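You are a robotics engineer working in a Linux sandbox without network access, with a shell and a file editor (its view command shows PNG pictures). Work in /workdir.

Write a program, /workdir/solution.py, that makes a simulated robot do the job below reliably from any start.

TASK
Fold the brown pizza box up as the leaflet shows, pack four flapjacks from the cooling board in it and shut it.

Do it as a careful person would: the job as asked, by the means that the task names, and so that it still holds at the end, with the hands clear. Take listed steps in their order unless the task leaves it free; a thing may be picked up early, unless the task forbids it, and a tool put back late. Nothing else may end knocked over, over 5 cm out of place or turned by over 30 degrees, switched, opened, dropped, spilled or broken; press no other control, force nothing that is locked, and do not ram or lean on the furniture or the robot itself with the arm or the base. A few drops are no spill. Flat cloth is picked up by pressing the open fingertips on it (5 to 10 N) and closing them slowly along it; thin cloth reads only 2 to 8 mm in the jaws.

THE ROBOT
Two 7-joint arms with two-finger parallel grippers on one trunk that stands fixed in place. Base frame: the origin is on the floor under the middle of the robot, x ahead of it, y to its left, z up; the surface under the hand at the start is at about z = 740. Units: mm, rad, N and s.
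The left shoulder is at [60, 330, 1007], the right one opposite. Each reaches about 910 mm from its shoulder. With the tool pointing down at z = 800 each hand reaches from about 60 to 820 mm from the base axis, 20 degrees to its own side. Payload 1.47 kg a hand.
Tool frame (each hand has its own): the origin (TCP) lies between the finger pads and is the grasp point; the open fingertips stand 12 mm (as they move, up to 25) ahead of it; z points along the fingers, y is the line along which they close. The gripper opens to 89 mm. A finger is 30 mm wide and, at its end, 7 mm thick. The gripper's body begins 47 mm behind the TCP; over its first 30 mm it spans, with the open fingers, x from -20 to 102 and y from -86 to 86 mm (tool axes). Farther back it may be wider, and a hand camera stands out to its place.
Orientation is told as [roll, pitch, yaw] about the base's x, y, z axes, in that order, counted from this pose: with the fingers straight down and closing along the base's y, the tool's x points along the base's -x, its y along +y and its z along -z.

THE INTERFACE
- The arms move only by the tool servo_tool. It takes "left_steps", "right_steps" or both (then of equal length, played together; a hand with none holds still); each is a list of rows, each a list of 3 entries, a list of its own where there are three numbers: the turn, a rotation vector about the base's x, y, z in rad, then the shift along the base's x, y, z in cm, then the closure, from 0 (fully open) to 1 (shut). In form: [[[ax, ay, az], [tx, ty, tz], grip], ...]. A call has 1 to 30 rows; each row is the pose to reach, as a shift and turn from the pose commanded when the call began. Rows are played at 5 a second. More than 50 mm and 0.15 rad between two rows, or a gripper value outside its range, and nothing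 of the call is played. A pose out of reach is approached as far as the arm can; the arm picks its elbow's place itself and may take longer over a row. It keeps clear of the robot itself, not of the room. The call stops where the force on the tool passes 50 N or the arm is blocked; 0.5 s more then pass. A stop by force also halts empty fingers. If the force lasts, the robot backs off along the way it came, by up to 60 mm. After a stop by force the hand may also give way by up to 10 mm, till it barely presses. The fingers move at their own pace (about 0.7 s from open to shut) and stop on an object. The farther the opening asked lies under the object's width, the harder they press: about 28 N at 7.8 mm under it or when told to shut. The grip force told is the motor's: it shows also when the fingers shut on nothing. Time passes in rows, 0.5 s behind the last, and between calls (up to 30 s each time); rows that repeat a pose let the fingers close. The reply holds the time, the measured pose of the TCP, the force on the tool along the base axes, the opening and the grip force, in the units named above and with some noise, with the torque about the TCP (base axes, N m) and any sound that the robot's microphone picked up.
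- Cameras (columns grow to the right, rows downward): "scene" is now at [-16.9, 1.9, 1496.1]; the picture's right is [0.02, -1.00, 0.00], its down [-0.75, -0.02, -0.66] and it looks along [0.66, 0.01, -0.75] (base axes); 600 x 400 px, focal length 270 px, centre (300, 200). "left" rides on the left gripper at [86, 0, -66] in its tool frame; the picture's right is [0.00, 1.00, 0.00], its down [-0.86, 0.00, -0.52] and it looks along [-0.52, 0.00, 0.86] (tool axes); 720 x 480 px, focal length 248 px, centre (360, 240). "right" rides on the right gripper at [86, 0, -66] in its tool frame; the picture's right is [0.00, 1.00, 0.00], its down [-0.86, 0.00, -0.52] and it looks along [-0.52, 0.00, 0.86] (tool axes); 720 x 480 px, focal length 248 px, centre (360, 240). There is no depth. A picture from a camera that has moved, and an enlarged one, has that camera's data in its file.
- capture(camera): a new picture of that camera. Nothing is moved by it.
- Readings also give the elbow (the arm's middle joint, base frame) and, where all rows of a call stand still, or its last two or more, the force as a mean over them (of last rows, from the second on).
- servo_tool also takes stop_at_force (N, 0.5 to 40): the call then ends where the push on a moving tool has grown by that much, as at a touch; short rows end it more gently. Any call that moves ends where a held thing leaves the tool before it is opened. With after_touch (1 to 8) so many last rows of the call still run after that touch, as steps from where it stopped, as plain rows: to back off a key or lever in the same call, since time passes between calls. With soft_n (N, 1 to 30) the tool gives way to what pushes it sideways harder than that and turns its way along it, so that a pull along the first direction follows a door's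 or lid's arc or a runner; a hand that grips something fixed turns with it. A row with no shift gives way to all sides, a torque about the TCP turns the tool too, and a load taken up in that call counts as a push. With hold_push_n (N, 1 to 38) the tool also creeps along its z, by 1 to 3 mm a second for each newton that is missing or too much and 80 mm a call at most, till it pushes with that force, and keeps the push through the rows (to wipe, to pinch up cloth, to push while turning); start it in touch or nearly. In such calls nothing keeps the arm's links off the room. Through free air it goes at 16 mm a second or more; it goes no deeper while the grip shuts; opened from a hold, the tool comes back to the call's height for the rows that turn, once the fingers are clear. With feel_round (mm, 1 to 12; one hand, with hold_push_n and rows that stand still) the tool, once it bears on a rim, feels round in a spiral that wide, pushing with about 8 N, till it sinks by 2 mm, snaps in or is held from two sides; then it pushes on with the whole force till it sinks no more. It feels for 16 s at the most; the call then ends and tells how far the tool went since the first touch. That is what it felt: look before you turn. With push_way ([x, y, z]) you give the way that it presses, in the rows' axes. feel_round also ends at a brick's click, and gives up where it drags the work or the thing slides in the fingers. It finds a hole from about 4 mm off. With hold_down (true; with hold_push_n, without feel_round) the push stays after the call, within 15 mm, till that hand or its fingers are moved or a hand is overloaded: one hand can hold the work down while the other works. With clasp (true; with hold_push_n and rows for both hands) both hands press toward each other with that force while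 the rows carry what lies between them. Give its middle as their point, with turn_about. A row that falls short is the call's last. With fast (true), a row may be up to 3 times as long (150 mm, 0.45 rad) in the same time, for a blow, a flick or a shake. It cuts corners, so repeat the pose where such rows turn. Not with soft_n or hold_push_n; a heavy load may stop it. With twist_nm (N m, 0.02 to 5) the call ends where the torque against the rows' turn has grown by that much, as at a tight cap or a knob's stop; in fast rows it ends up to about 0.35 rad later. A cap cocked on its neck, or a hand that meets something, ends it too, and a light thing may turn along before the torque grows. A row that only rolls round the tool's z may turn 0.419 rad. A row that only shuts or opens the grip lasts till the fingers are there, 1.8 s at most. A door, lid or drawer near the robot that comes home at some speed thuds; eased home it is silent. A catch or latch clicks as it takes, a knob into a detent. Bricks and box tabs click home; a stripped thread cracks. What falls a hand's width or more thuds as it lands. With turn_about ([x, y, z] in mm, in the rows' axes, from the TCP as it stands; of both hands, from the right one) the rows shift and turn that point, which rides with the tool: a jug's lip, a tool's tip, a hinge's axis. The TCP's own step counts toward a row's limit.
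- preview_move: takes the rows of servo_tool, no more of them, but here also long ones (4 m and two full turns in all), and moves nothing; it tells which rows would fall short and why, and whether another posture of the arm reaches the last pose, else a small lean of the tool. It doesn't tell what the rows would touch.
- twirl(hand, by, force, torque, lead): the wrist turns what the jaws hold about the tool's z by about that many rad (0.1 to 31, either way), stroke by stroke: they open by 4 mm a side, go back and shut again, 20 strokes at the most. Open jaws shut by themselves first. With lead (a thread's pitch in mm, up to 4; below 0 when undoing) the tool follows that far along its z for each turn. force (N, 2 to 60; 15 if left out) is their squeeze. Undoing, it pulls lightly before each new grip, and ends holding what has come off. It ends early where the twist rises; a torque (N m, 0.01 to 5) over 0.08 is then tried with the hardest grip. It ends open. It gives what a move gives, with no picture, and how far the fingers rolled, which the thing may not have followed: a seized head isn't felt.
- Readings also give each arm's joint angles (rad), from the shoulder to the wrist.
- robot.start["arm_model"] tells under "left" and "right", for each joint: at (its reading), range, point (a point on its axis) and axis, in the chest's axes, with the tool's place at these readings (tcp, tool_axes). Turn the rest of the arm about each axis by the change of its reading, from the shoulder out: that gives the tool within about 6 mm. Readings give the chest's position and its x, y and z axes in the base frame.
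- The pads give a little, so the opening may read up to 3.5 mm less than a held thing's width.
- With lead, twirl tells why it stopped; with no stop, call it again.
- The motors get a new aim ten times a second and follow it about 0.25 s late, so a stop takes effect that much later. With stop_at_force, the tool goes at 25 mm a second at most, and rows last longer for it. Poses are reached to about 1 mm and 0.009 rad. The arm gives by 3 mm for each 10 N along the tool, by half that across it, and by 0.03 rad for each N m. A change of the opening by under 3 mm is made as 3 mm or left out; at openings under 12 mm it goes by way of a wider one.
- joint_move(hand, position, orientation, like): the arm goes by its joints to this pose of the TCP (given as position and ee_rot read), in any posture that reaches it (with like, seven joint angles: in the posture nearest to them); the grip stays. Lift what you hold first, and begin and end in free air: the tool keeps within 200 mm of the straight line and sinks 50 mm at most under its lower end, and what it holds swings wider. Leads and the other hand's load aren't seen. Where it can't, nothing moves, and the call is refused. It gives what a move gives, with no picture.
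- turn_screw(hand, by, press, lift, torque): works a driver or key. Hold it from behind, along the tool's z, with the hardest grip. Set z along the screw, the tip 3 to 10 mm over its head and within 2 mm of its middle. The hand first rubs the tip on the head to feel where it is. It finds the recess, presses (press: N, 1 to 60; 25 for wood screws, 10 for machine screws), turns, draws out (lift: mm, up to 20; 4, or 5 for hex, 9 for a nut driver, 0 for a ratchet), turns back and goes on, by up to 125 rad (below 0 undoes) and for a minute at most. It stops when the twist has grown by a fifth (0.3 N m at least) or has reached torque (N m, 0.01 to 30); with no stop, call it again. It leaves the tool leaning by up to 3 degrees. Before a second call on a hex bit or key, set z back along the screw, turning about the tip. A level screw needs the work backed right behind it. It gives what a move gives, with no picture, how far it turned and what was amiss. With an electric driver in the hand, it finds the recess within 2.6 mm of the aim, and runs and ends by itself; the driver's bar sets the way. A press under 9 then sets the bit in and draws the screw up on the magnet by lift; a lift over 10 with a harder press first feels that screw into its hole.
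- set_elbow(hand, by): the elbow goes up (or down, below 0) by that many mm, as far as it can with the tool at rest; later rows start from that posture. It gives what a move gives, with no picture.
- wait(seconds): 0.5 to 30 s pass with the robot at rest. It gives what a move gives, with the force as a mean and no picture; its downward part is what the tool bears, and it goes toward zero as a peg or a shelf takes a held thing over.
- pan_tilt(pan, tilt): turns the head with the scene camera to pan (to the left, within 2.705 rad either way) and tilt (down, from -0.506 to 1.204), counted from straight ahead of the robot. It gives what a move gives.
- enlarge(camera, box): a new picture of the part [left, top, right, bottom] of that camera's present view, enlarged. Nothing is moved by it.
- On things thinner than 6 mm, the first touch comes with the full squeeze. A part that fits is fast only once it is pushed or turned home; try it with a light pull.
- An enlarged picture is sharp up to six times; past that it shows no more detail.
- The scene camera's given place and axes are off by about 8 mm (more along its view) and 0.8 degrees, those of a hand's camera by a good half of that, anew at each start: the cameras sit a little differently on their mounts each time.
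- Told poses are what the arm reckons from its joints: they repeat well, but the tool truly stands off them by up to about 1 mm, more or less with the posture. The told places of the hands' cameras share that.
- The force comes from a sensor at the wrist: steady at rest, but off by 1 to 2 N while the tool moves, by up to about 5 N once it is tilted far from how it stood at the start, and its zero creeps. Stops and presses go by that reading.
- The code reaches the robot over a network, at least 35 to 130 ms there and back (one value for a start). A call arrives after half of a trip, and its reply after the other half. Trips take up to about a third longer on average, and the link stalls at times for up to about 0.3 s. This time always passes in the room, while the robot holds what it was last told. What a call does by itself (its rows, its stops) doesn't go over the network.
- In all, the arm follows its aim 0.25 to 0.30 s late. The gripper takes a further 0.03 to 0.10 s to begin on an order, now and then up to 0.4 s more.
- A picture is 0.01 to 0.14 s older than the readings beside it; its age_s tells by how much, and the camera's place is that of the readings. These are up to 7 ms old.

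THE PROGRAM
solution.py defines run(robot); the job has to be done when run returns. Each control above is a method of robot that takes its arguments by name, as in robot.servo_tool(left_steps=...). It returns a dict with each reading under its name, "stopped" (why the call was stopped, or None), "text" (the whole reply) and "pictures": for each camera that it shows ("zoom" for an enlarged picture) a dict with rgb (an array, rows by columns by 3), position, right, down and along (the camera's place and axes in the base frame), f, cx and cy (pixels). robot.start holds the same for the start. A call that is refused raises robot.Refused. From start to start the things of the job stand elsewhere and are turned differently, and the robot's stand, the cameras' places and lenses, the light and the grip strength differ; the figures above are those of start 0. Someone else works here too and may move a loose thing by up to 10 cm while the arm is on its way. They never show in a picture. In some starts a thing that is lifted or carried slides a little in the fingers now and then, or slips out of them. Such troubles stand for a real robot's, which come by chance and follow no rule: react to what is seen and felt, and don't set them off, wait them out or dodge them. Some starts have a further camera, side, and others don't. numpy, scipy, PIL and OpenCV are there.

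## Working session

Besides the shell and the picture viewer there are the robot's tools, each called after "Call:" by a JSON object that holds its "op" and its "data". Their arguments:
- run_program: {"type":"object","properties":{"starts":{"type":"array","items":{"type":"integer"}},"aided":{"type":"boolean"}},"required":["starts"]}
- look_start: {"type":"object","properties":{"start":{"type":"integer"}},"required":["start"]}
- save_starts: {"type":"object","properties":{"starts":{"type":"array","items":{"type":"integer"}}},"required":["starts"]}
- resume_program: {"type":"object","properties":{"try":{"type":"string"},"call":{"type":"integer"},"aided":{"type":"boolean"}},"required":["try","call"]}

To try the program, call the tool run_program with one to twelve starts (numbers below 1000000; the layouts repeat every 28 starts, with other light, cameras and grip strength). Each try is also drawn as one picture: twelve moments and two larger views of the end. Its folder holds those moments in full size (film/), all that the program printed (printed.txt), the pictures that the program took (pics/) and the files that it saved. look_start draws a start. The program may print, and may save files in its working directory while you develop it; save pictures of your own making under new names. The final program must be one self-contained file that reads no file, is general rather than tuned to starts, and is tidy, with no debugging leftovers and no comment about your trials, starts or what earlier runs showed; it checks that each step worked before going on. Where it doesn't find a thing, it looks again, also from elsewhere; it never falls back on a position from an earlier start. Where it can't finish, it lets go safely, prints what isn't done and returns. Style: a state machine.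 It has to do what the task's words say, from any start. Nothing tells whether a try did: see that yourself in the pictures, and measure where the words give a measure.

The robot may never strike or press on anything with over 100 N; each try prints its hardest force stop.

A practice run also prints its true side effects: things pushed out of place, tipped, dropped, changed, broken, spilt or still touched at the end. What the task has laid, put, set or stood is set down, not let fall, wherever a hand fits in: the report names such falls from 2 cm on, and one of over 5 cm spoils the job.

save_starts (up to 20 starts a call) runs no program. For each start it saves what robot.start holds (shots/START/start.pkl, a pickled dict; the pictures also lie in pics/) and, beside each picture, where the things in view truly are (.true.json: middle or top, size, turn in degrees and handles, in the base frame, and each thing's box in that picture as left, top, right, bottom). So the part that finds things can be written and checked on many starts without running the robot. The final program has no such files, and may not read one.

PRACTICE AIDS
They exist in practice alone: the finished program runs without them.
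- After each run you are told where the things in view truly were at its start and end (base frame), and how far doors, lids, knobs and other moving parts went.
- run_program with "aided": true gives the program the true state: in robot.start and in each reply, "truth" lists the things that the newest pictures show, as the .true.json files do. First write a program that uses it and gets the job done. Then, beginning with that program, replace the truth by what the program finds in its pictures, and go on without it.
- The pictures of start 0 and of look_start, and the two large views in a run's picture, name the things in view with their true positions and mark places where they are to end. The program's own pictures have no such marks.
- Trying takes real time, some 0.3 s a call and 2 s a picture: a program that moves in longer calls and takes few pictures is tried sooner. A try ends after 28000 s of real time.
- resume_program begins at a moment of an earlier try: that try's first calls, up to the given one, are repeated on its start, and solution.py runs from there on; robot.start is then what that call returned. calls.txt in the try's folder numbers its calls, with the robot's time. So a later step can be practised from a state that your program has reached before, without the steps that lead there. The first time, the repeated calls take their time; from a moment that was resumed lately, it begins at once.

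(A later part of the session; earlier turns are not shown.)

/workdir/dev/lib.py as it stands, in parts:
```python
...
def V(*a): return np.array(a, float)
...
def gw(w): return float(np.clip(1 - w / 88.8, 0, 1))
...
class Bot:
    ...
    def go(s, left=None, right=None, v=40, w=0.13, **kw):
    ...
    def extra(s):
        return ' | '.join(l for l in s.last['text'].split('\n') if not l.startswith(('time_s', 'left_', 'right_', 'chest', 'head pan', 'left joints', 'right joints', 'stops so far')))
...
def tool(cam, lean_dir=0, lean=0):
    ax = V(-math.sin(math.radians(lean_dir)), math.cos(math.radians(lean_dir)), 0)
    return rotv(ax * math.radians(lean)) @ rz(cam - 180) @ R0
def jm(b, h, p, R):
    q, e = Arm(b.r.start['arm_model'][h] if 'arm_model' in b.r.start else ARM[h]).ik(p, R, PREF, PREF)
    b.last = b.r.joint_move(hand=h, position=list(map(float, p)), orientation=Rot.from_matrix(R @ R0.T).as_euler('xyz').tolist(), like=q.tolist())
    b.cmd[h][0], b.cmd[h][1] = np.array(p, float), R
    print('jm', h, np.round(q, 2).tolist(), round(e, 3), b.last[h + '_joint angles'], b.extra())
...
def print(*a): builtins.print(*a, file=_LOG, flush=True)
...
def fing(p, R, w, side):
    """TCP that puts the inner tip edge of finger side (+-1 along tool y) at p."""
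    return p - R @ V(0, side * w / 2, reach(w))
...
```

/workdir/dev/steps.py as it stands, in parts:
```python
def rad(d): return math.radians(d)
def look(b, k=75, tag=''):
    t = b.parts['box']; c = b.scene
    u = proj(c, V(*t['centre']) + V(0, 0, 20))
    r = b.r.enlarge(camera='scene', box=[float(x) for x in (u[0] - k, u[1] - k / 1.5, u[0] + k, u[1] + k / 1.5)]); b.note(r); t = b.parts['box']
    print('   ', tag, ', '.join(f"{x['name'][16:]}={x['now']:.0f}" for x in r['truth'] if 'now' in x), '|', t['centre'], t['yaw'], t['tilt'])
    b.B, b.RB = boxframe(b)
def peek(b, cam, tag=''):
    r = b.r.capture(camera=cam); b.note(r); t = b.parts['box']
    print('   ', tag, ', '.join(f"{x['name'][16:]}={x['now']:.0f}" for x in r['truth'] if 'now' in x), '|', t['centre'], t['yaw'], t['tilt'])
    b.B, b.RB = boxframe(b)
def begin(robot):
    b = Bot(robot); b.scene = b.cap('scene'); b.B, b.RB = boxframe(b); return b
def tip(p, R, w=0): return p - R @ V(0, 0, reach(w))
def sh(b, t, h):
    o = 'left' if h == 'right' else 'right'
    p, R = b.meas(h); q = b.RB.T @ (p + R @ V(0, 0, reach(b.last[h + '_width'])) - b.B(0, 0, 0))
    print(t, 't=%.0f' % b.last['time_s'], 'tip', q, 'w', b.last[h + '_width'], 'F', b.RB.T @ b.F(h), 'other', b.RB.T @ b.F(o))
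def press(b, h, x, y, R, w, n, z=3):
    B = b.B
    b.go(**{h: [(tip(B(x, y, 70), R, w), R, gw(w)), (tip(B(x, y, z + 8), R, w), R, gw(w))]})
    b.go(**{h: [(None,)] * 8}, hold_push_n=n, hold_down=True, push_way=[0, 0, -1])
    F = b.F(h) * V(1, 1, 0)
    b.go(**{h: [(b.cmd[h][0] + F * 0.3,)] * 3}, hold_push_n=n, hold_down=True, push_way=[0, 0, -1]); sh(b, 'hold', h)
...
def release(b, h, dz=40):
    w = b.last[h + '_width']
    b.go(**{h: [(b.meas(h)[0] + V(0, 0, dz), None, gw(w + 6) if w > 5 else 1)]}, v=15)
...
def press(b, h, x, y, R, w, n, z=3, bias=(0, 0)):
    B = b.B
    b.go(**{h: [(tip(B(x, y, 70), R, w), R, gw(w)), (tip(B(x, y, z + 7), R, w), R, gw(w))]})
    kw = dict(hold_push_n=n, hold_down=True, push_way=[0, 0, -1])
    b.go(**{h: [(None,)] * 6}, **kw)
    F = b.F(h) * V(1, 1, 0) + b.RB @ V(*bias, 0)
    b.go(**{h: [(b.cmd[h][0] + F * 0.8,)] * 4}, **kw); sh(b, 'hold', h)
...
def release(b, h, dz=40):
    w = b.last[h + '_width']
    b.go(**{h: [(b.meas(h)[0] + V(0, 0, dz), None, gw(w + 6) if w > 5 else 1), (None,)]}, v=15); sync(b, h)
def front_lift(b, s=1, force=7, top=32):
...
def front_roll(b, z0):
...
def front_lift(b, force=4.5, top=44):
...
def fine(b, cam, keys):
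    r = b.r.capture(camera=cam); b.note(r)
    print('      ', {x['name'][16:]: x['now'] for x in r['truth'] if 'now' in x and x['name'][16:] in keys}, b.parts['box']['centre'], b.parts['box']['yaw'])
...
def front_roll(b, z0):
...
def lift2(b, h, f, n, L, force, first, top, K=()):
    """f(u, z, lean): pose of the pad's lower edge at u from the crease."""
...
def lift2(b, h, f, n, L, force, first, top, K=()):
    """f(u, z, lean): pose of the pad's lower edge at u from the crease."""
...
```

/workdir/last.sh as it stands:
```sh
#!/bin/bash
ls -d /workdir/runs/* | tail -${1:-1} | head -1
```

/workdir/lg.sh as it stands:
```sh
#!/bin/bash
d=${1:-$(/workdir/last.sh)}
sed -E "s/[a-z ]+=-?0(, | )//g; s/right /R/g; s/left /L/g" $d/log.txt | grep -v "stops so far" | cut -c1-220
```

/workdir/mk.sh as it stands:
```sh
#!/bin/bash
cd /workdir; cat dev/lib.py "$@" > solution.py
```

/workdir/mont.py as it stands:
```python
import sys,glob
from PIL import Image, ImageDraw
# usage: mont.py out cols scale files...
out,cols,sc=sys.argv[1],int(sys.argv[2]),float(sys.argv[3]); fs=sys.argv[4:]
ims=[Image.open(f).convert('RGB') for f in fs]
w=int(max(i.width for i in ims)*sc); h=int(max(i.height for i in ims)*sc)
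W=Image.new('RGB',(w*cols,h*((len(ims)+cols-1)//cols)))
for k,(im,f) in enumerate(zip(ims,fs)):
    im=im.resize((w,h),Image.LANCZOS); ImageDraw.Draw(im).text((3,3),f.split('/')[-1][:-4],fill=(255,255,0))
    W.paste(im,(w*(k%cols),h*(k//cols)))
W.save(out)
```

```bash
cd /workdir
cat >> dev/steps.py <<'EOF'
def side(b, s, peak=160):
    B, RB = b.B, b.RB; W = 88.8
    sd = s * np.sign(tool(90, 90 - 90 * s, 3)[0, 1]); n = RB @ V(s, 0, 0)
    def f(u, z, lam=3):
        R = RB @ tool(90, 90 - 90 * s, lam); return fing(B(s * (81.5 + u), 35, z), R, W, sd), R, 0
    nm = 'right ' if s > 0 else 'left '; K = (nm + 'side', nm + 'front ear')
    z0 = lift2(b, 'right', f, n, 48.5, 12, 42, 55, K)
    peek(b, 'right'); B, RB = b.B, b.RB
    def arc(th, r=39):
        t = rad(th); return f(r * math.cos(t) + 1.5 * math.sin(t), z0 + 1.5 + r * math.sin(t) - 1.5 * math.cos(t))
    b.go(right=[f(14, z0 + 33, 10), f(1.5, z0 + 37)] + [arc(t) for t in (105, 120, 135, 150, peak)] + [(None,)] * 35, v=8); sh(b, 'over', 'right'); fine(b, 'right', K)
    b.go(right=[arc(145), arc(120, 42), arc(95, 45), arc(80, 45), f(10, 75)], v=15); fine(b, 'right', K)
def ear(b, h, s, e, end=150):
    B, RB = b.B, b.RB
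    R = RB @ tool(90 * e)
    def f(a, r=40, z=9, gap=0):
        t = rad(a); d = V(-math.sin(t), math.cos(t)); n = V(math.cos(t), math.sin(t))
        half = 13.5 * abs(n[0]) + 15 * abs(n[1]) + 1.5 + gap
        q = V(82, 73) + d * r + n * half
        return tip(B(s * q[0], e * q[1], z), R)
    b.go(**{h: [(f(-55, z=75), R, 1), (f(-55), R, 1)]})
    b.go(**{h: [(f(a),) for a in np.linspace(-30, end, 11)] + [(f(end),)] * 15}, v=16)
    b.go(**{h: [(f(a),) for a in (end - 20, end - 40, 80, 60)] + [(f(60, z=85),)]}, v=25); peek(b, h)
def tray(b):
    jm(b, 'left', b.B(0, -180, 220), b.RB @ tool(-90, -90, 20))
    jm(b, 'right', b.B(60, 60, 200), b.RB @ tool(90))
    Rl = b.RB @ tool(-90, -90, 20)
    press(b, 'left', -15, -50, Rl, 50, 37, bias=(4, 0)); peek(b, 'right')
    side(b, 1)
    release(b, 'left')
    press(b, 'left', 15, -50, Rl, 50, 37, bias=(-4, 0)); peek(b, 'right')
    side(b, -1)
    ear(b, 'right', -1, 1); ear(b, 'right', 1, 1)
    release(b, 'left', 60)
    b.go(left=[(b.B(60, -130, 130), b.RB @ tool(-90))])
    press(b, 'right', 0, 30, b.RB @ tool(90, 90, 30), 50, 30); peek(b, 'left')
    ear(b, 'left', 1, -1); ear(b, 'left', -1, -1)
    b.go(left=[(b.B(0, -140, 130), b.RB @ tool(180))], w=0.14); peek(b, 'left')
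    z0 = front_lift(b)
    front_roll(b, z0)
EOF
cat > dev/e13.py <<'EOF'
def run(robot):
    b = begin(robot)
    tray(b)
EOF
./mk.sh dev/steps.py dev/e13.py
```

```text
(no output)
```

Call:
{"op": "run_program", "data": {"starts": [6], "aided": true}}

```text
start 6: the program ran to its end; ended at 177 s after 98 calls; force stops 0; side effects: bake box is still touched; picture: runs/040_start6/film.png
truly, at the start (base frame, mm): brown pizza box middle [524.0, -147.0, 741.0], turned -168.0 degrees; flapjack middle [707.0, 121.0, 759.0], turned -85.0 degrees; brown pizza box inside top [524.0, -149.0, 743.0], turned -168.0 degrees; flapjack middle [553.0, 125.0, 759.0], turned -89.0 degrees; flapjack middle [630.0, 147.0, 759.0], turned -95.0 degrees; flapjack middle [784.0, 143.0, 759.0], turned -93.0 degrees; brown pizza box right side middle [421.0, -168.0, 741.0], turned to -0.0 degrees (shut 90.0, open 0.0); brown pizza box right front ear middle [400.0, -68.0, 741.0], turned to -0.0 degrees (shut 90.0, open 0.0); brown pizza box right back ear middle [441.0, -266.0, 741.0], turned to 0.0 degrees (shut 90.0, open 0.0); brown pizza box front wall middle [504.0, -48.0, 741.0], turned to -0.0 degrees (shut 90.0, open 0.0); brown pizza box wall top middle [498.0, -21.0, 741.0], turned to -0.0 degrees (shut 90.0, open 0.0); brown pizza box back wall middle [544.0, -246.0, 741.0], turned to -0.0 degrees (shut 90.0, open 0.0); brown pizza box inner wall middle [493.0, 5.0, 741.0], turned to 0.0 degrees (shut 90.0, open 0.0); brown pizza box left side middle [628.0, -126.0, 741.0], turned to -0.0 degrees (shut 90.0, open 0.0); brown pizza box left front ear middle [607.0, -25.0, 741.0], turned to -0.0 degrees (shut 90.0, open 0.0); brown pizza box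 right lid wing middle [471.0, -361.0, 741.0], turned to 0.0 degrees (shut 90.0, open 0.0)
truly, at the end (base frame, mm): brown pizza box middle [522.0, -136.0, 741.0], turned -167.0 degrees; flapjack middle [707.0, 121.0, 759.0], turned -85.0 degrees; brown pizza box inside top [523.0, -138.0, 743.0], turned -167.0 degrees; flapjack middle [553.0, 125.0, 759.0], turned -89.0 degrees; flapjack middle [630.0, 147.0, 759.0], turned -95.0 degrees; flapjack middle [784.0, 143.0, 759.0], turned -93.0 degrees; brown pizza box back wall middle [545.0, -234.0, 741.0], turned to 0.0 degrees (shut 90.0, open 0.0); brown pizza box inner wall middle [503.0, -53.0, 796.0], turned to 62.6 degrees (shut 90.0, open 0.0); brown pizza box left back ear middle [595.0, -199.0, 767.0], turned to 80.0 degrees (shut 90.0, open 0.0); brown pizza box right back ear middle [485.0, -223.0, 766.0], turned to 81.5 degrees (shut 90.0, open 0.0); brown pizza box wall top middle [499.0, -32.0, 783.0], turned to 39.2 degrees (shut 90.0, open 0.0); brown pizza box front wall middle [502.0, -46.0, 760.0], turned to 51.4 degrees (shut 90.0, open 0.0); brown pizza box left side middle [604.0, -117.0, 766.0], turned to 85.5 degrees (shut 90.0, open 0.0); brown pizza box right side middle [442.0, -154.0, 766.0], turned to 88.3 degrees (shut 90.0, open 0.0); brown pizza box right front ear middle [454.0, -74.0, 766.0], turned to 86.0 degrees (shut 90.0, open 0.0); brown pizza box left front ear middle [558.0, -49.0, 768.0], turned to 83.8 degrees (shut 90.0, open 0.0)
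truly, parts that move: brown pizza box right side turns from 90 (shut) to 0 (open) degrees: -0 at the start, -0 to 153.7 on the way, 88.3 at the end; brown pizza box right front ear turns from 90 (shut) to 0 (open) degrees: -0 at the start, -55.5 to 142.7 on the way, 86 at the end; brown pizza box right back ear turns from 90 (shut) to 0 (open) degrees: 0 at the start, -55.4 to 145.1 on the way, 81.5 at the end; brown pizza box front wall turns from 90 (shut) to 0 (open) degrees: -0 at the start, -0 to 92.7 on the way, 51.4 at the end; brown pizza box wall top turns from 90 (shut) to 0 (open) degrees: -0 at the start, -0 to 70.7 on the way, 39.2 at the end; brown pizza box back wall turns from 90 (shut) to 0 (open) degrees: -0 at the start, -0 to -0 on the way, 0 at the end; brown pizza box inner wall turns from 90 (shut) to 0 (open) degrees: 0 at the start, 0 to 110 on the way, 62.6 at the end; brown pizza box left side turns from 90 (shut) to 0 (open) degrees: -0 at the start, -0 to 145 on the way, 85.5 at the end
```

```bash
cd /workdir; ./lg.sh | grep -v '^jm\|^|\|^set\|^top' | cut -c1-170 | tail -42
```

```text
Rside=90, Lback ear=80, Rfront ear=-29,Lside=83, Lfront ear=-10,| [523.0, -144.0, 741.0] -168.0 0
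Rside=86, Rback ear=82, Rfront ear=-29,Lside=83, Lfront ear=-10,| [524.0, -144.0, 741.0] -168.0 0
sync L[ -3.8  10.  -27. ]
hold t=110 tip [-1.  30.   9.9] w 52.0 F [ 1.9 -0.7 29.8] other [0.3 0.3 0.1]
Lback ear=80, Rback ear=82, Lside=83, Rside=86, Rfront ear=-29,| [521.0, -135.0, 741.0] -167.0 0
Lback ear=80, Rback ear=82, Rfront ear=80, Lside=83, Rside=86,| [521.0, -135.0, 741.0] -167.0 0
Lback ear=80, Rback ear=82, Lfront ear=80, Lside=84, Rside=86,Rfront ear=80 | [521.0, -135.0, 741.0] -167.0 0
Lback ear=80, Rback ear=82, Lside=84, Rside=86,Lfront ear=80, Rfront ear=80,| [521.0, -135.0, 741.0] -167.0 0
preload u=97.0 F=3.1 t=141 tip [  -0.2 -131.3    3.2] w 88.7 F [ 0.7 -3.  -0.3] other [ 1.4 -0.5 29.3]
       {'wall top': 1.1, 'inner wall': 1.1, 'front wall': 0.5} [522.0, -136.0, 741.0] -167.0
       {'inner wall': 6.8, 'wall top': 7.7, 'front wall': 64.1} [522.0, -136.0, 741.0] -167.0
       {'inner wall': 0.9, 'wall top': 0.8, 'front wall': 30.5} [522.0, -136.0, 741.0] -167.0
     inner wall=1,wall top=1, Lback ear=80, Rback ear=82, front wall=30, Lside=82, Rside=84, Rfront ear=80, Lfront ear=80 | [522.0, -136.0, 741.0] -167.0 0
up t=158 tip [  1.3 -86.   78.9] w 0.0 F [ 0.7 -1.3 -0.7] other [ 0.7 -0.4 29.1]
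     inner wall=5, wall top=6,Lback ear=80, Rback ear=82, front wall=82, Rfront ear=88, Lfront ear=88, Lside=80, Rside=82 | [522.0, -136.0, 741.0] -167.0 0
45 t=160 tip [  1.1 -73.3  55.6] w 44.9 F [ 2.  -2.6  3.7] other [ 0.8 -0.1 29.2]
     wall top=25, inner wall=12, front wall=93,Lback ear=80, Rback ear=82, Rfront ear=109, Lfront ear=105, Lside=80, Rside=82 | [522.0, -136.0, 741.0] -167.0 0
off [-0.2  1.  -0.6]
0 t=163 tip [  0.9 -62.7  46.9] w 43.5 F [ 3.4 -1.8 10.1] other [ 0.5 -0.1 28.8]
     wall top=58, inner wall=19, front wall=92,Lback ear=80, Rback ear=82, Rfront ear=107, Lfront ear=106, Lside=82, Rside=82 | [522.0, -136.0, 741.0] -167.0 0
off [-0.3 -1.  -4.5]
-20 t=164 tip [  1.  -57.7  42.7] w 43.2 F [ 4.8  0.5 19. ] other [ 0.4 -0.1 28.4]
     wall top=52, inner wall=43, front wall=92,Lback ear=80, Rback ear=82, Rfront ear=104, Lfront ear=105, Lside=84, Rside=84 | [522.0, -136.0, 741.0] -167.0 0
off [-0.4 -4.1 -9.2]
  (left) stopped in row 4 (Lhand): the held thing Lthe tool; the commanded pose is now the measured one
-40 t=167 tip [  0.1 -65.5  18.6] w 36.0 F [0.4 1.6 2.2] other [ 1.4 -0.6 31.3]
     wall top=67, inner wall=78, front wall=87, Lfront ear=89, Rfront ear=89,Lback ear=80, Rback ear=82, Lside=88, Rside=88 | [522.0, -136.0, 741.0] -167.0 0
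off [ 0.2 -0.7 -1.4]
-60 t=168 tip [  0.9 -66.4  17.1] w 29.2 F [-0.1  2.4  1.3] other [ 1.3 -0.7 31.3]
     wall top=71, inner wall=83, front wall=88, Rfront ear=89, Lfront ear=89,Lback ear=80, Rback ear=82, Lside=88, Rside=88 | [522.0, -136.0, 741.0] -167.0 0
off [ 0.1  0.1 -0.5]
-80 t=170 tip [  1.2 -71.2  14.3] w 17.7 F [1.2 3.4 1.1] other [ 1.3 -0.8 31.2]
     wall top=71, inner wall=100, front wall=89, Rfront ear=90, Lfront ear=90,Lback ear=80, Rback ear=82, Lside=88, Rside=88 | [522.0, -136.0, 741.0] -167.0 0
off [-0.2  0.  -0.4]
shut t=172 tip [  1.2 -72.7  13.9] w 9.2 F [0.  5.3 0.2] other [ 1.3 -0.8 31.3]

     inner wall=110, wall top=70, front wall=90, Rfront ear=90, Lfront ear=90,Lback ear=80, Rback ear=82, Lside=88, Rside=88 | [522.0, -136.0, 741.0] -167.0 0
down t=174 tip [  1.1 -72.7  13.9] w 9.2 F [ 4.  -1.6 14.5] other [ 0.8 -0.6 30.6]

     inner wall=110, wall top=70, front wall=90, Rfront ear=90, Lfront ear=90,Lback ear=80, Rback ear=82, Lside=88, Rside=88 | [522.0, -136.0, 741.0] -167.0 0
off t=177 tip [  1.3 -74.3  89.9] w 30.3 F [-0.   0.4 -0.2] other [ 1.1 -0.8 31.4]
inner wall=63, Lback ear=80, Rback ear=82, wall top=39, front wall=51, Lside=86, Rside=88, Rfront ear=86, Lfront ear=84 | [522.0, -136.0, 741.0] -167.0 0
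```

```bash
cd /workdir; tail -9 runs/040_start6/calls.txt | tr '\n' ';'; cat > dev/e14.py <<'EOF'
def run(robot):
    b = begin(robot)
    b.cmd['left'][2] = 1
    release(b, 'right', 70); look(b)
    R = b.RB @ tool(90, 0, 40)
    b.go(right=[(tip(b.B(70, 20, 100), R), R, 1), (tip(b.B(70, -73, 85), R), R, 1), (tip(b.B(66, -73, 63), R), R, 1)]); look(b)
    for n in (8, 16, 24, 32):
        b.go(right=[(None,)] * 6, hold_push_n=n, hold_down=True, push_way=[0, 0, -1]); sh(b, n, 'right'); print(b.extra()); look(b)
    b.go(left=[(None, None, gw(14))] * 3); sh(b, 'loose', 'right'); print(b.extra()); look(b)
    b.go(left=[(None, None, gw(30))] * 3); sh(b, 'open', 'right'); print(b.extra()); look(b)
    release(b, 'right', 50); look(b)
    release(b, 'left', 70); look(b)
EOF
./mk.sh dev/steps.py dev/e14.py
```

```text
90 168.5 s enlarge;91 169.8 s servo_tool;92 169.9 s enlarge;93 171.7 s servo_tool;94 171.8 s enlarge;95 173.7 s servo_tool;96 173.8 s enlarge;97 177.2 s servo_tool;98 177.4 s enlarge;
```

Call:
{"op": "resume_program", "data": {"try": "040_start6", "call": 93, "aided": true}}

```text
start 6: the program ran to its end; ended at 192 s after 21 calls; force stops 0; side effects: none; picture: runs/041_start6/film.png
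truly, at the start (base frame, mm): brown pizza box middle [524.0, -147.0, 741.0], turned -168.0 degrees; flapjack middle [707.0, 121.0, 759.0], turned -85.0 degrees; brown pizza box inside top [524.0, -149.0, 743.0], turned -168.0 degrees; flapjack middle [553.0, 125.0, 759.0], turned -89.0 degrees; flapjack middle [630.0, 147.0, 759.0], turned -95.0 degrees; flapjack middle [784.0, 143.0, 759.0], turned -93.0 degrees; brown pizza box right side middle [421.0, -168.0, 741.0], turned to -0.0 degrees (shut 90.0, open 0.0); brown pizza box right front ear middle [400.0, -68.0, 741.0], turned to -0.0 degrees (shut 90.0, open 0.0); brown pizza box right back ear middle [441.0, -266.0, 741.0], turned to 0.0 degrees (shut 90.0, open 0.0); brown pizza box front wall middle [504.0, -48.0, 741.0], turned to -0.0 degrees (shut 90.0, open 0.0); brown pizza box wall top middle [498.0, -21.0, 741.0], turned to -0.0 degrees (shut 90.0, open 0.0); brown pizza box back wall middle [544.0, -246.0, 741.0], turned to -0.0 degrees (shut 90.0, open 0.0); brown pizza box inner wall middle [493.0, 5.0, 741.0], turned to 0.0 degrees (shut 90.0, open 0.0); brown pizza box left side middle [628.0, -126.0, 741.0], turned to -0.0 degrees (shut 90.0, open 0.0); brown pizza box left front ear middle [607.0, -25.0, 741.0], turned to -0.0 degrees (shut 90.0, open 0.0); brown pizza box right lid wing middle [471.0, -361.0, 741.0], turned to 0.0 degrees (shut 90.0, open 0.0)
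truly, at the end (base frame, mm): brown pizza box middle [524.0, -133.0, 742.0], turned -167.0 degrees; flapjack middle [707.0, 121.0, 759.0], turned -85.0 degrees; brown pizza box inside top [524.0, -135.0, 743.0], turned -167.0 degrees; flapjack middle [553.0, 125.0, 759.0], turned -89.0 degrees; flapjack middle [630.0, 147.0, 759.0], turned -95.0 degrees; flapjack middle [784.0, 143.0, 759.0], turned -93.0 degrees; brown pizza box wall top middle [507.0, -61.0, 790.0], turned to 86.7 degrees (shut 90.0, open 0.0); brown pizza box inner wall middle [508.0, -65.0, 766.0], turned to 92.4 degrees (shut 90.0, open 0.0); brown pizza box front wall middle [507.0, -58.0, 766.0], turned to 89.4 degrees (shut 90.0, open 0.0); brown pizza box right front ear middle [456.0, -73.0, 766.0], turned to 89.6 degrees (shut 90.0, open 0.0); brown pizza box left front ear middle [559.0, -49.0, 766.0], turned to 89.6 degrees (shut 90.0, open 0.0); brown pizza box right side middle [444.0, -151.0, 766.0], turned to 89.0 degrees (shut 90.0, open 0.0); brown pizza box left side middle [604.0, -114.0, 766.0], turned to 89.0 degrees (shut 90.0, open 0.0); brown pizza box left back ear middle [596.0, -196.0, 766.0], turned to 80.0 degrees (shut 90.0, open 0.0); brown pizza box back wall middle [547.0, -231.0, 742.0], turned to -0.0 degrees (shut 90.0, open 0.0); cooling board middle [668.0, 134.0, 745.0], turned -91.0 degrees
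truly, parts that move: brown pizza box right side turns from 90 (shut) to 0 (open) degrees: -0 at the start, -0 to 153.7 on the way, 89 at the end; brown pizza box right front ear turns from 90 (shut) to 0 (open) degrees: -0 at the start, -55.5 to 142.7 on the way, 89.6 at the end; brown pizza box right back ear turns from 90 (shut) to 0 (open) degrees: 0 at the start, -55.4 to 145.1 on the way, 81.1 at the end; brown pizza box front wall turns from 90 (shut) to 0 (open) degrees: -0 at the start, -0 to 92.7 on the way, 89.4 at the end; brown pizza box wall top turns from 90 (shut) to 0 (open) degrees: -0 at the start, -0 to 86.7 on the way, 86.7 at the end; brown pizza box back wall turns from 90 (shut) to 0 (open) degrees: -0 at the start, -0.7 to -0 on the way, -0 at the end; brown pizza box inner wall turns from 90 (shut) to 0 (open) degrees: 0 at the start, 0 to 110 on the way, 92.4 at the end; brown pizza box left side turns from 90 (shut) to 0 (open) degrees: -0 at the start, -0 to 145 on the way, 89 at the end
```

```bash
cd /workdir; ./lg.sh | cut -c1-190; d=$(./last.sh)/pics; python3 mont.py pics/m.png 3 0.7 $(ls $d/*zoom.png | sed -n '2p;3p;6p;7p;8p;10p')
```

```text
sync R[ -5.5  -1.1 -14.3]
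     inner wall=110, wall top=70, front wall=90, Rfront ear=90, Lfront ear=90, Rback ear=81, Lback ear=80,Rside=88, Lside=88 | [523.0, -133.0, 742.0] -167.0 0
     inner wall=110, wall top=70, front wall=90, Rfront ear=90, Lfront ear=90, Rside=88, Lside=88, Rback ear=81, Lback ear=80,| [523.0, -134.0, 742.0] -167.0 0
8 t=179 tip [ 66.1 -73.8  55.2] w 0.0 F [1.1 0.8 7. ] other [-0.3 -0.3  2. ]

     inner wall=110, wall top=70, front wall=90, Rfront ear=90, Lfront ear=90, Rside=88, Lside=88, Rback ear=81, Lback ear=80,| [523.0, -134.0, 742.0] -167.0 0
16 t=181 tip [ 66.2 -73.7  54.2] w 0.0 F [ 4.1  2.6 16. ] other [-1.5 -0.2  1.1]

     inner wall=109, wall top=71, front wall=90, Rfront ear=90, Lfront ear=90, Rside=88, Lside=88, Rback ear=81, Lback ear=80,| [523.0, -134.0, 742.0] -167.0 0
24 t=183 tip [ 66.  -73.7  53.9] w 0.0 F [ 6.2  3.7 23.2] other [-1.9 -0.5  0.4]

     inner wall=108, wall top=72, front wall=90, Rfront ear=90, Lfront ear=90, Rside=88, Lside=88, Rback ear=81, Lback ear=80,| [523.0, -133.0, 742.0] -167.0 0
32 t=185 tip [ 65.9 -72.9  53.7] w 0.0 F [ 8.5  4.4 31.1] other [-2.7 -0.5  0.5]

     inner wall=106, wall top=74, front wall=90, Rfront ear=90, Lfront ear=90, Rside=88, Lside=88, Rback ear=81, Lback ear=80,| [523.0, -133.0, 742.0] -167.0 0
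   heard: click, click
loose t=186 tip [ 65.3 -73.5  52.6] w 0.0 F [ 7.5  3.8 30.7] other [ 0.2  0.1 -0.1]
heard: click, click
     wall top=86, inner wall=93, front wall=89, Rfront ear=90, Lfront ear=90, Rside=89, Lside=89, Rback ear=81, Lback ear=80, back wall=-1 | [524.0, -133.0, 742.0] -167.0 0
open t=188 tip [ 65.9 -73.9  52.5] w 0.0 F [ 6.5  3.5 30. ] other [0.4 0.  0. ]

     wall top=87, inner wall=92, front wall=89, Rfront ear=90, Lfront ear=90, Rside=89, Lside=89, Rback ear=81, Lback ear=80, back wall=-1 | [524.0, -133.0, 742.0] -167.0 0
sync R[  0.2   0.  -13.4]
     wall top=87, inner wall=92, front wall=89, Rfront ear=90, Lfront ear=90, Rside=89, Lside=89, Rback ear=81, Lback ear=80,| [524.0, -133.0, 742.0] -167.0 0
     wall top=87, inner wall=92, front wall=89, Rfront ear=90, Lfront ear=90, Rside=89, Lside=89, Rback ear=81, Lback ear=80,| [524.0, -133.0, 742.0] -167.0 0
```

View /workdir/pics/m.png

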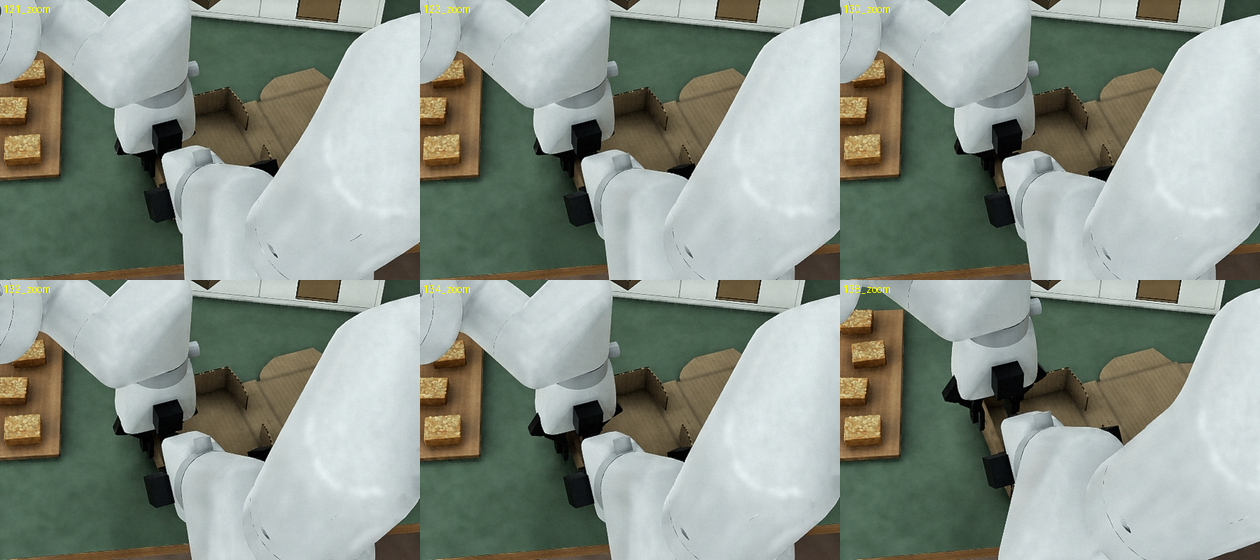

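```bash
cd /workdir; ls; ls runs | tail -8; cat dev/lib.py
```

```text
dev
geom.py
last.sh
lg.sh
log.txt
mk.sh
mont.py
ortho.py
pics
runs
shots
solution.py
start0
summ.py
topd.py
039_start14
039_start2
039_start24
039_start3
039_start6
039_start9
040_start6
041_start6
import json, math
import numpy as np
from scipy.spatial.transform import Rotation as Rot
R0 = np.diag([-1.0, 1.0, -1.0])
def rx(d): return Rot.from_euler('x', d, degrees=True).as_matrix()
def ry(d): return Rot.from_euler('y', d, degrees=True).as_matrix()
def rz(d): return Rot.from_euler('z', d, degrees=True).as_matrix()
def V(*a): return np.array(a, float)
def rotv(v): return Rot.from_rotvec(v).as_matrix()
def logr(R): return Rot.from_matrix(R).as_rotvec()
def gw(w): return float(np.clip(1 - w / 88.8, 0, 1))
np.set_printoptions(precision=1, suppress=True, linewidth=200)
class Bot:
    def __init__(s, robot):
        s.r = robot; s.last = robot.start
        s.cmd = {}
        for h in ('left', 'right'):
            p, R = s.meas(h)
            s.cmd[h] = [p, R, gw(s.last[h + '_width']) if s.last[h + '_width'] > 1.5 else 1.0]
        s.parts = {}
        s.note(s.last)
    def note(s, r):
        for t in r.get('truth') or []:
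            if t['name'] != 'flapjack': s.parts[t['name'].replace('brown pizza box', '').strip() or 'box'] = dict(t, t=s.last['time_s'])
    def meas(s, h):
        return np.array(s.last[h + '_position'], float), Rot.from_euler('xyz', s.last[h + '_ee_rot']).as_matrix() @ R0
    def F(s, h): return np.array(s.last[h + '_force'], float)
    def path(s, h, wps, v, w):
        p, R, g = s.cmd[h]; out = []
        for wp in wps:
            p1 = p if wp[0] is None else np.array(wp[0], float)
            R1 = R if len(wp) < 2 or wp[1] is None else wp[1]
            g1 = g if len(wp) < 3 or wp[2] is None else wp[2]
            rv = logr(R1 @ R.T)
            n = max(1, int(np.ceil(max(np.linalg.norm(p1 - p) / v, np.linalg.norm(rv) / w) - 1e-6)))
            for i in range(1, n + 1):
                out.append((p + (p1 - p) * i / n, rotv(rv * i / n) @ R, g1))
            p, R, g = p1, R1, g1
        return out
    def go(s, left=None, right=None, v=40, w=0.13, **kw):
        P = {h: s.path(h, x, v, w) for h, x in (('left', left), ('right', right)) if x}
        n = max(len(x) for x in P.values())
        for h in P: P[h] += [P[h][-1]] * (n - len(P[h]))
        k = 0
        while k < n:
            a = {}
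            for h in P:
                p, R, g = s.cmd[h]
                a[h + '_steps'] = [[logr(R1 @ R.T).tolist(), ((p1 - p) / 10).tolist(), float(g1)] for p1, R1, g1 in P[h][k:k + 30]]
            s.last = s.r.servo_tool(**a, **kw)
            st = s.last['stopped']
            for h in P:
                s.cmd[h] = list(P[h][k:k + 30][-1])
                p, R = s.meas(h)
                if st or 'hold_push_n' in kw or 'soft_n' in kw:
                    s.cmd[h][0] = p
                    if st or 'soft_n' in kw: s.cmd[h][1] = R
                elif h + ' hand out of reach' in s.last['text']:
                    print('  off', h, p, s.cmd[h][0], s.extra()); raise SystemExit
            if st and 'held thing left' in st and not getattr(s, 'carry', False):
                print('  (left)', st)
                rest = {h: P[h][k:] for h in P}
                j = min(int(np.argmin([np.linalg.norm(x[0] - s.cmd[h][0]) for x in rest[h][:int(st.split()[3]) + 1]])) for h in P)
                return s.go(**{h: rest[h][min(j + 1, len(rest[h]) - 1):] for h in P}, v=v, w=w, **kw)
            if st:
                if 'stop_at_force' not in kw: print('  stopped:', st)
                break
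            e = s.extra()
            if e: print('  ', e)
            k += 30
        return s.last
    def extra(s):
        return ' | '.join(l for l in s.last['text'].split('\n') if not l.startswith(('time_s', 'left_', 'right_', 'chest', 'head pan', 'left joints', 'right joints', 'stops so far')))
    def show(s, tag='', hands=('left', 'right')):
        print(tag, 't=%.1f' % s.last['time_s'], *[f"{h[0]}: p{s.meas(h)[0]} F{s.F(h)} w{s.last[h+'_width']}" for h in hands])
    def cap(s, cam):
        r = s.r.capture(camera=cam); s.note(r); return r['pictures'][cam]
    def zoom(s, cam, box):
        r = s.r.enlarge(camera=cam, box=[float(x) for x in box]); s.note(r); s.zr = r; return r['pictures']['zoom']
def proj(c, P):
    d = np.asarray(P, float) - c['position']
    z = d @ c['along']
    return np.stack([c['cx'] + c['f'] * (d @ c['right']) / z, c['cy'] + c['f'] * (d @ c['down']) / z], -1)
def boxframe(b):
    t = b.parts['box']; R = rz(t['yaw']); c = V(t['centre'][0], t['centre'][1], 740)
    return (lambda x, y, z=0: c + R @ V(x, y, z)), R
class Arm:
    def __init__(s, m):
        s.q0 = np.array(m['at']); s.pt = np.array(m['point']); s.ax = np.array(m['axis'])
        s.ax /= np.linalg.norm(s.ax, axis=1)[:, None]
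        s.lo, s.hi = np.array(m['range']).T
        s.tcp = np.array(m['tcp']); s.R = np.array(m['tool_axes']).T
    def fk(s, q):
        R = np.eye(3); t = V(0, 0, 1007); pts = []; axs = []
        Rs = Rot.from_rotvec(s.ax * (q - s.q0)[:, None]).as_matrix()
        for i in range(7):
            pts.append(R @ s.pt[i] + t); axs.append(R @ s.ax[i])
            t = t + R @ (s.pt[i] - Rs[i] @ s.pt[i]); R = R @ Rs[i]
        return R @ s.tcp + t, R @ s.R, np.array(pts), np.array(axs)
    def ik(s, p, R, q, pref=None, it=60):
        q = np.array(q, float)
        for k in range(it):
            pp, RR, pts, axs = s.fk(q)
            e = np.r_[(p - pp) / 300, logr(R @ RR.T)]
            J = np.vstack([np.cross(axs, pp - pts).T / 300, axs.T])
            Ji = J.T @ np.linalg.inv(J @ J.T + 1e-3 * np.eye(6))
            dq = Ji @ e
            if pref is not None and k < it - 10:
                dq += (np.eye(7) - Ji @ J) @ (0.3 * V(1, 1, 1, 0, 0.5, 0, 0) * (pref - q))
            elif np.linalg.norm(e) < 1e-4: break
            q = q + dq * min(1, 0.4 / (np.abs(dq).max() + 1e-9))
            q[:6] = np.clip(q[:6], s.lo[:6], s.hi[:6])
        q[6] = (q[6] + np.pi) % (2 * np.pi) - np.pi
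        return q, np.linalg.norm(e)
PREF = V(-0.6, 0.7, 1.2, 1.7, -0.6, 1.2, 0)
def tool(cam, lean_dir=0, lean=0):
    ax = V(-math.sin(math.radians(lean_dir)), math.cos(math.radians(lean_dir)), 0)
    return rotv(ax * math.radians(lean)) @ rz(cam - 180) @ R0
def jm(b, h, p, R):
    q, e = Arm(b.r.start['arm_model'][h] if 'arm_model' in b.r.start else ARM[h]).ik(p, R, PREF, PREF)
    b.last = b.r.joint_move(hand=h, position=list(map(float, p)), orientation=Rot.from_matrix(R @ R0.T).as_euler('xyz').tolist(), like=q.tolist())
    b.cmd[h][0], b.cmd[h][1] = np.array(p, float), R
    print('jm', h, np.round(q, 2).tolist(), round(e, 3), b.last[h + '_joint angles'], b.extra())
def ang(b, cam='scene', zoom=None):
    b.seen = {}
    r = b.r.capture(camera=cam); b.note(r)
    s = ' '.join(f"{t['name'][16:]}={t['now']:.0f}" for t in r['truth'] if 'now' in t)
    t = b.parts['box']; print('   ', s, '| box', t['centre'], t['yaw'], t['tilt'])
    if zoom:
        c = r['pictures'][cam]; u = proj(c, V(*t['centre']) + V(0, 0, 20)); k = zoom
        b.zoom(cam, [u[0] - k, u[1] - k / 1.5, u[0] + k, u[1] + k / 1.5])
ARM = {'left': {'at': [0.64769, -0.39898, -0.27192, 2.13314, -0.10612, 1.39574, -2.72638], 'range': [[-3.05433, 3.05433], [-2.02458, 2.05949], [-3.05433, 3.05433], [-0.05236, 3.15905], [-3.05433, 3.05433], [-1.65806, 3.10669], [-3.05433, 3.05433]], 'point': [[60.0, 330.0, 0.0], [60.0, 330.0, 0.0], [-30.8, 398.7, 270.0], [14.9, 381.8, 289.6], [339.2, 248.0, 305.6], [339.2, 248.0, 305.6], [408.7, 217.4, 208.6]], 'axis': [[0.0, 0.0, -1.0], [0.6033, 0.7975, 0.0], [0.3098, -0.2343, -0.9215], [0.3837, 0.9176, -0.1044], [-0.9011, 0.3967, 0.1748], [0.4029, 0.9152, 0.0], [0.0007, -0.0003, 1.0]], 'slides': [False, False, False, False, False, False, False], 'tcp': [408.6, 217.5, 58.8],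 'tool_axes': [[-1.0, -0.0006, 0.0007], [-0.0006, 1.0, 0.0003], [-0.0007, 0.0003, -1.0]]}, 'right': {'at': [1.45421, -0.32812, -0.89099, 2.10085, -0.26599, 1.2617, -2.46877], 'range': [[-3.05433, 3.05433], [-2.02458, 2.05949], [-3.05433, 3.05433], [-0.05236, 3.15905], [-3.05433, 3.05433], [-1.65806, 3.10669], [-3.05433, 3.05433]], 'point': [[60.0, -330.0, 0.0], [60.0, -330.0, 0.0], [49.0, -423.8, 277.4], [93.2, -397.5, 288.0], [378.9, -196.0, 255.2], [378.9, -196.0, 255.2], [438.4, -148.6, 158.2]], 'axis': [[0.0, 0.0, 1.0], [-0.9932, 0.1163, 0.0], [-0.0375, -0.3201, 0.9466], [-0.5387, 0.8043, 0.2507], [0.7451, 0.5937, -0.3038], [-0.6231, 0.7821, 0.0002], [0.0003, 0.0005, -1.0]], 'slides': [False, False, False, False, False, False, False], 'tcp': [438.4, -148.5, 8.4], 'tool_axes': [[-1.0, 0.0002, -0.0003], [0.0002, 1.0, 0.0005], [0.0003, 0.0005, -1.0]]}}
import builtins
_LOG = open('log.txt', 'w')
def print(*a): builtins.print(*a, file=_LOG, flush=True)
def reach(w):
    return float(np.interp(w, [0, 18, 44.8, 70, 88.8], [24.5, 25.0, 23.4, 18.7, 12.4]))
def fing(p, R, w, side):
    """TCP that puts the inner tip edge of finger side (+-1 along tool y) at p."""
    return p - R @ V(0, side * w / 2, reach(w))
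def angs(b, keys, cam='scene', zoom=None):
    r = b.r.capture(camera=cam); b.note(r); t = b.parts['box']
    seen = {x['name'][16:]: x['now'] for x in r['truth'] if 'now' in x}
    print('      ', {k: seen.get(k) for k in keys} if keys else seen, t['centre'], t['yaw'], t['tilt'])
    if zoom:
        c = r['pictures'][cam]; u = proj(c, V(*t['centre']) + V(0, 0, 20)); k = zoom
        b.zoom(cam, [u[0] - k, u[1] - k / 1.5, u[0] + k, u[1] + k / 1.5])
def hold(b, h, n):
    b.go(**{h: [(None,)] * 8}, hold_push_n=n, hold_down=True, push_way=[0, 0, -1])
    for k in range(2):
        F = b.F(h) * V(1, 1, 0)
        b.go(**{h: [(b.cmd[h][0] + F * 0.3,)] * 3}, hold_push_n=n, hold_down=True, push_way=[0, 0, -1]); b.show('hold', [h])
```

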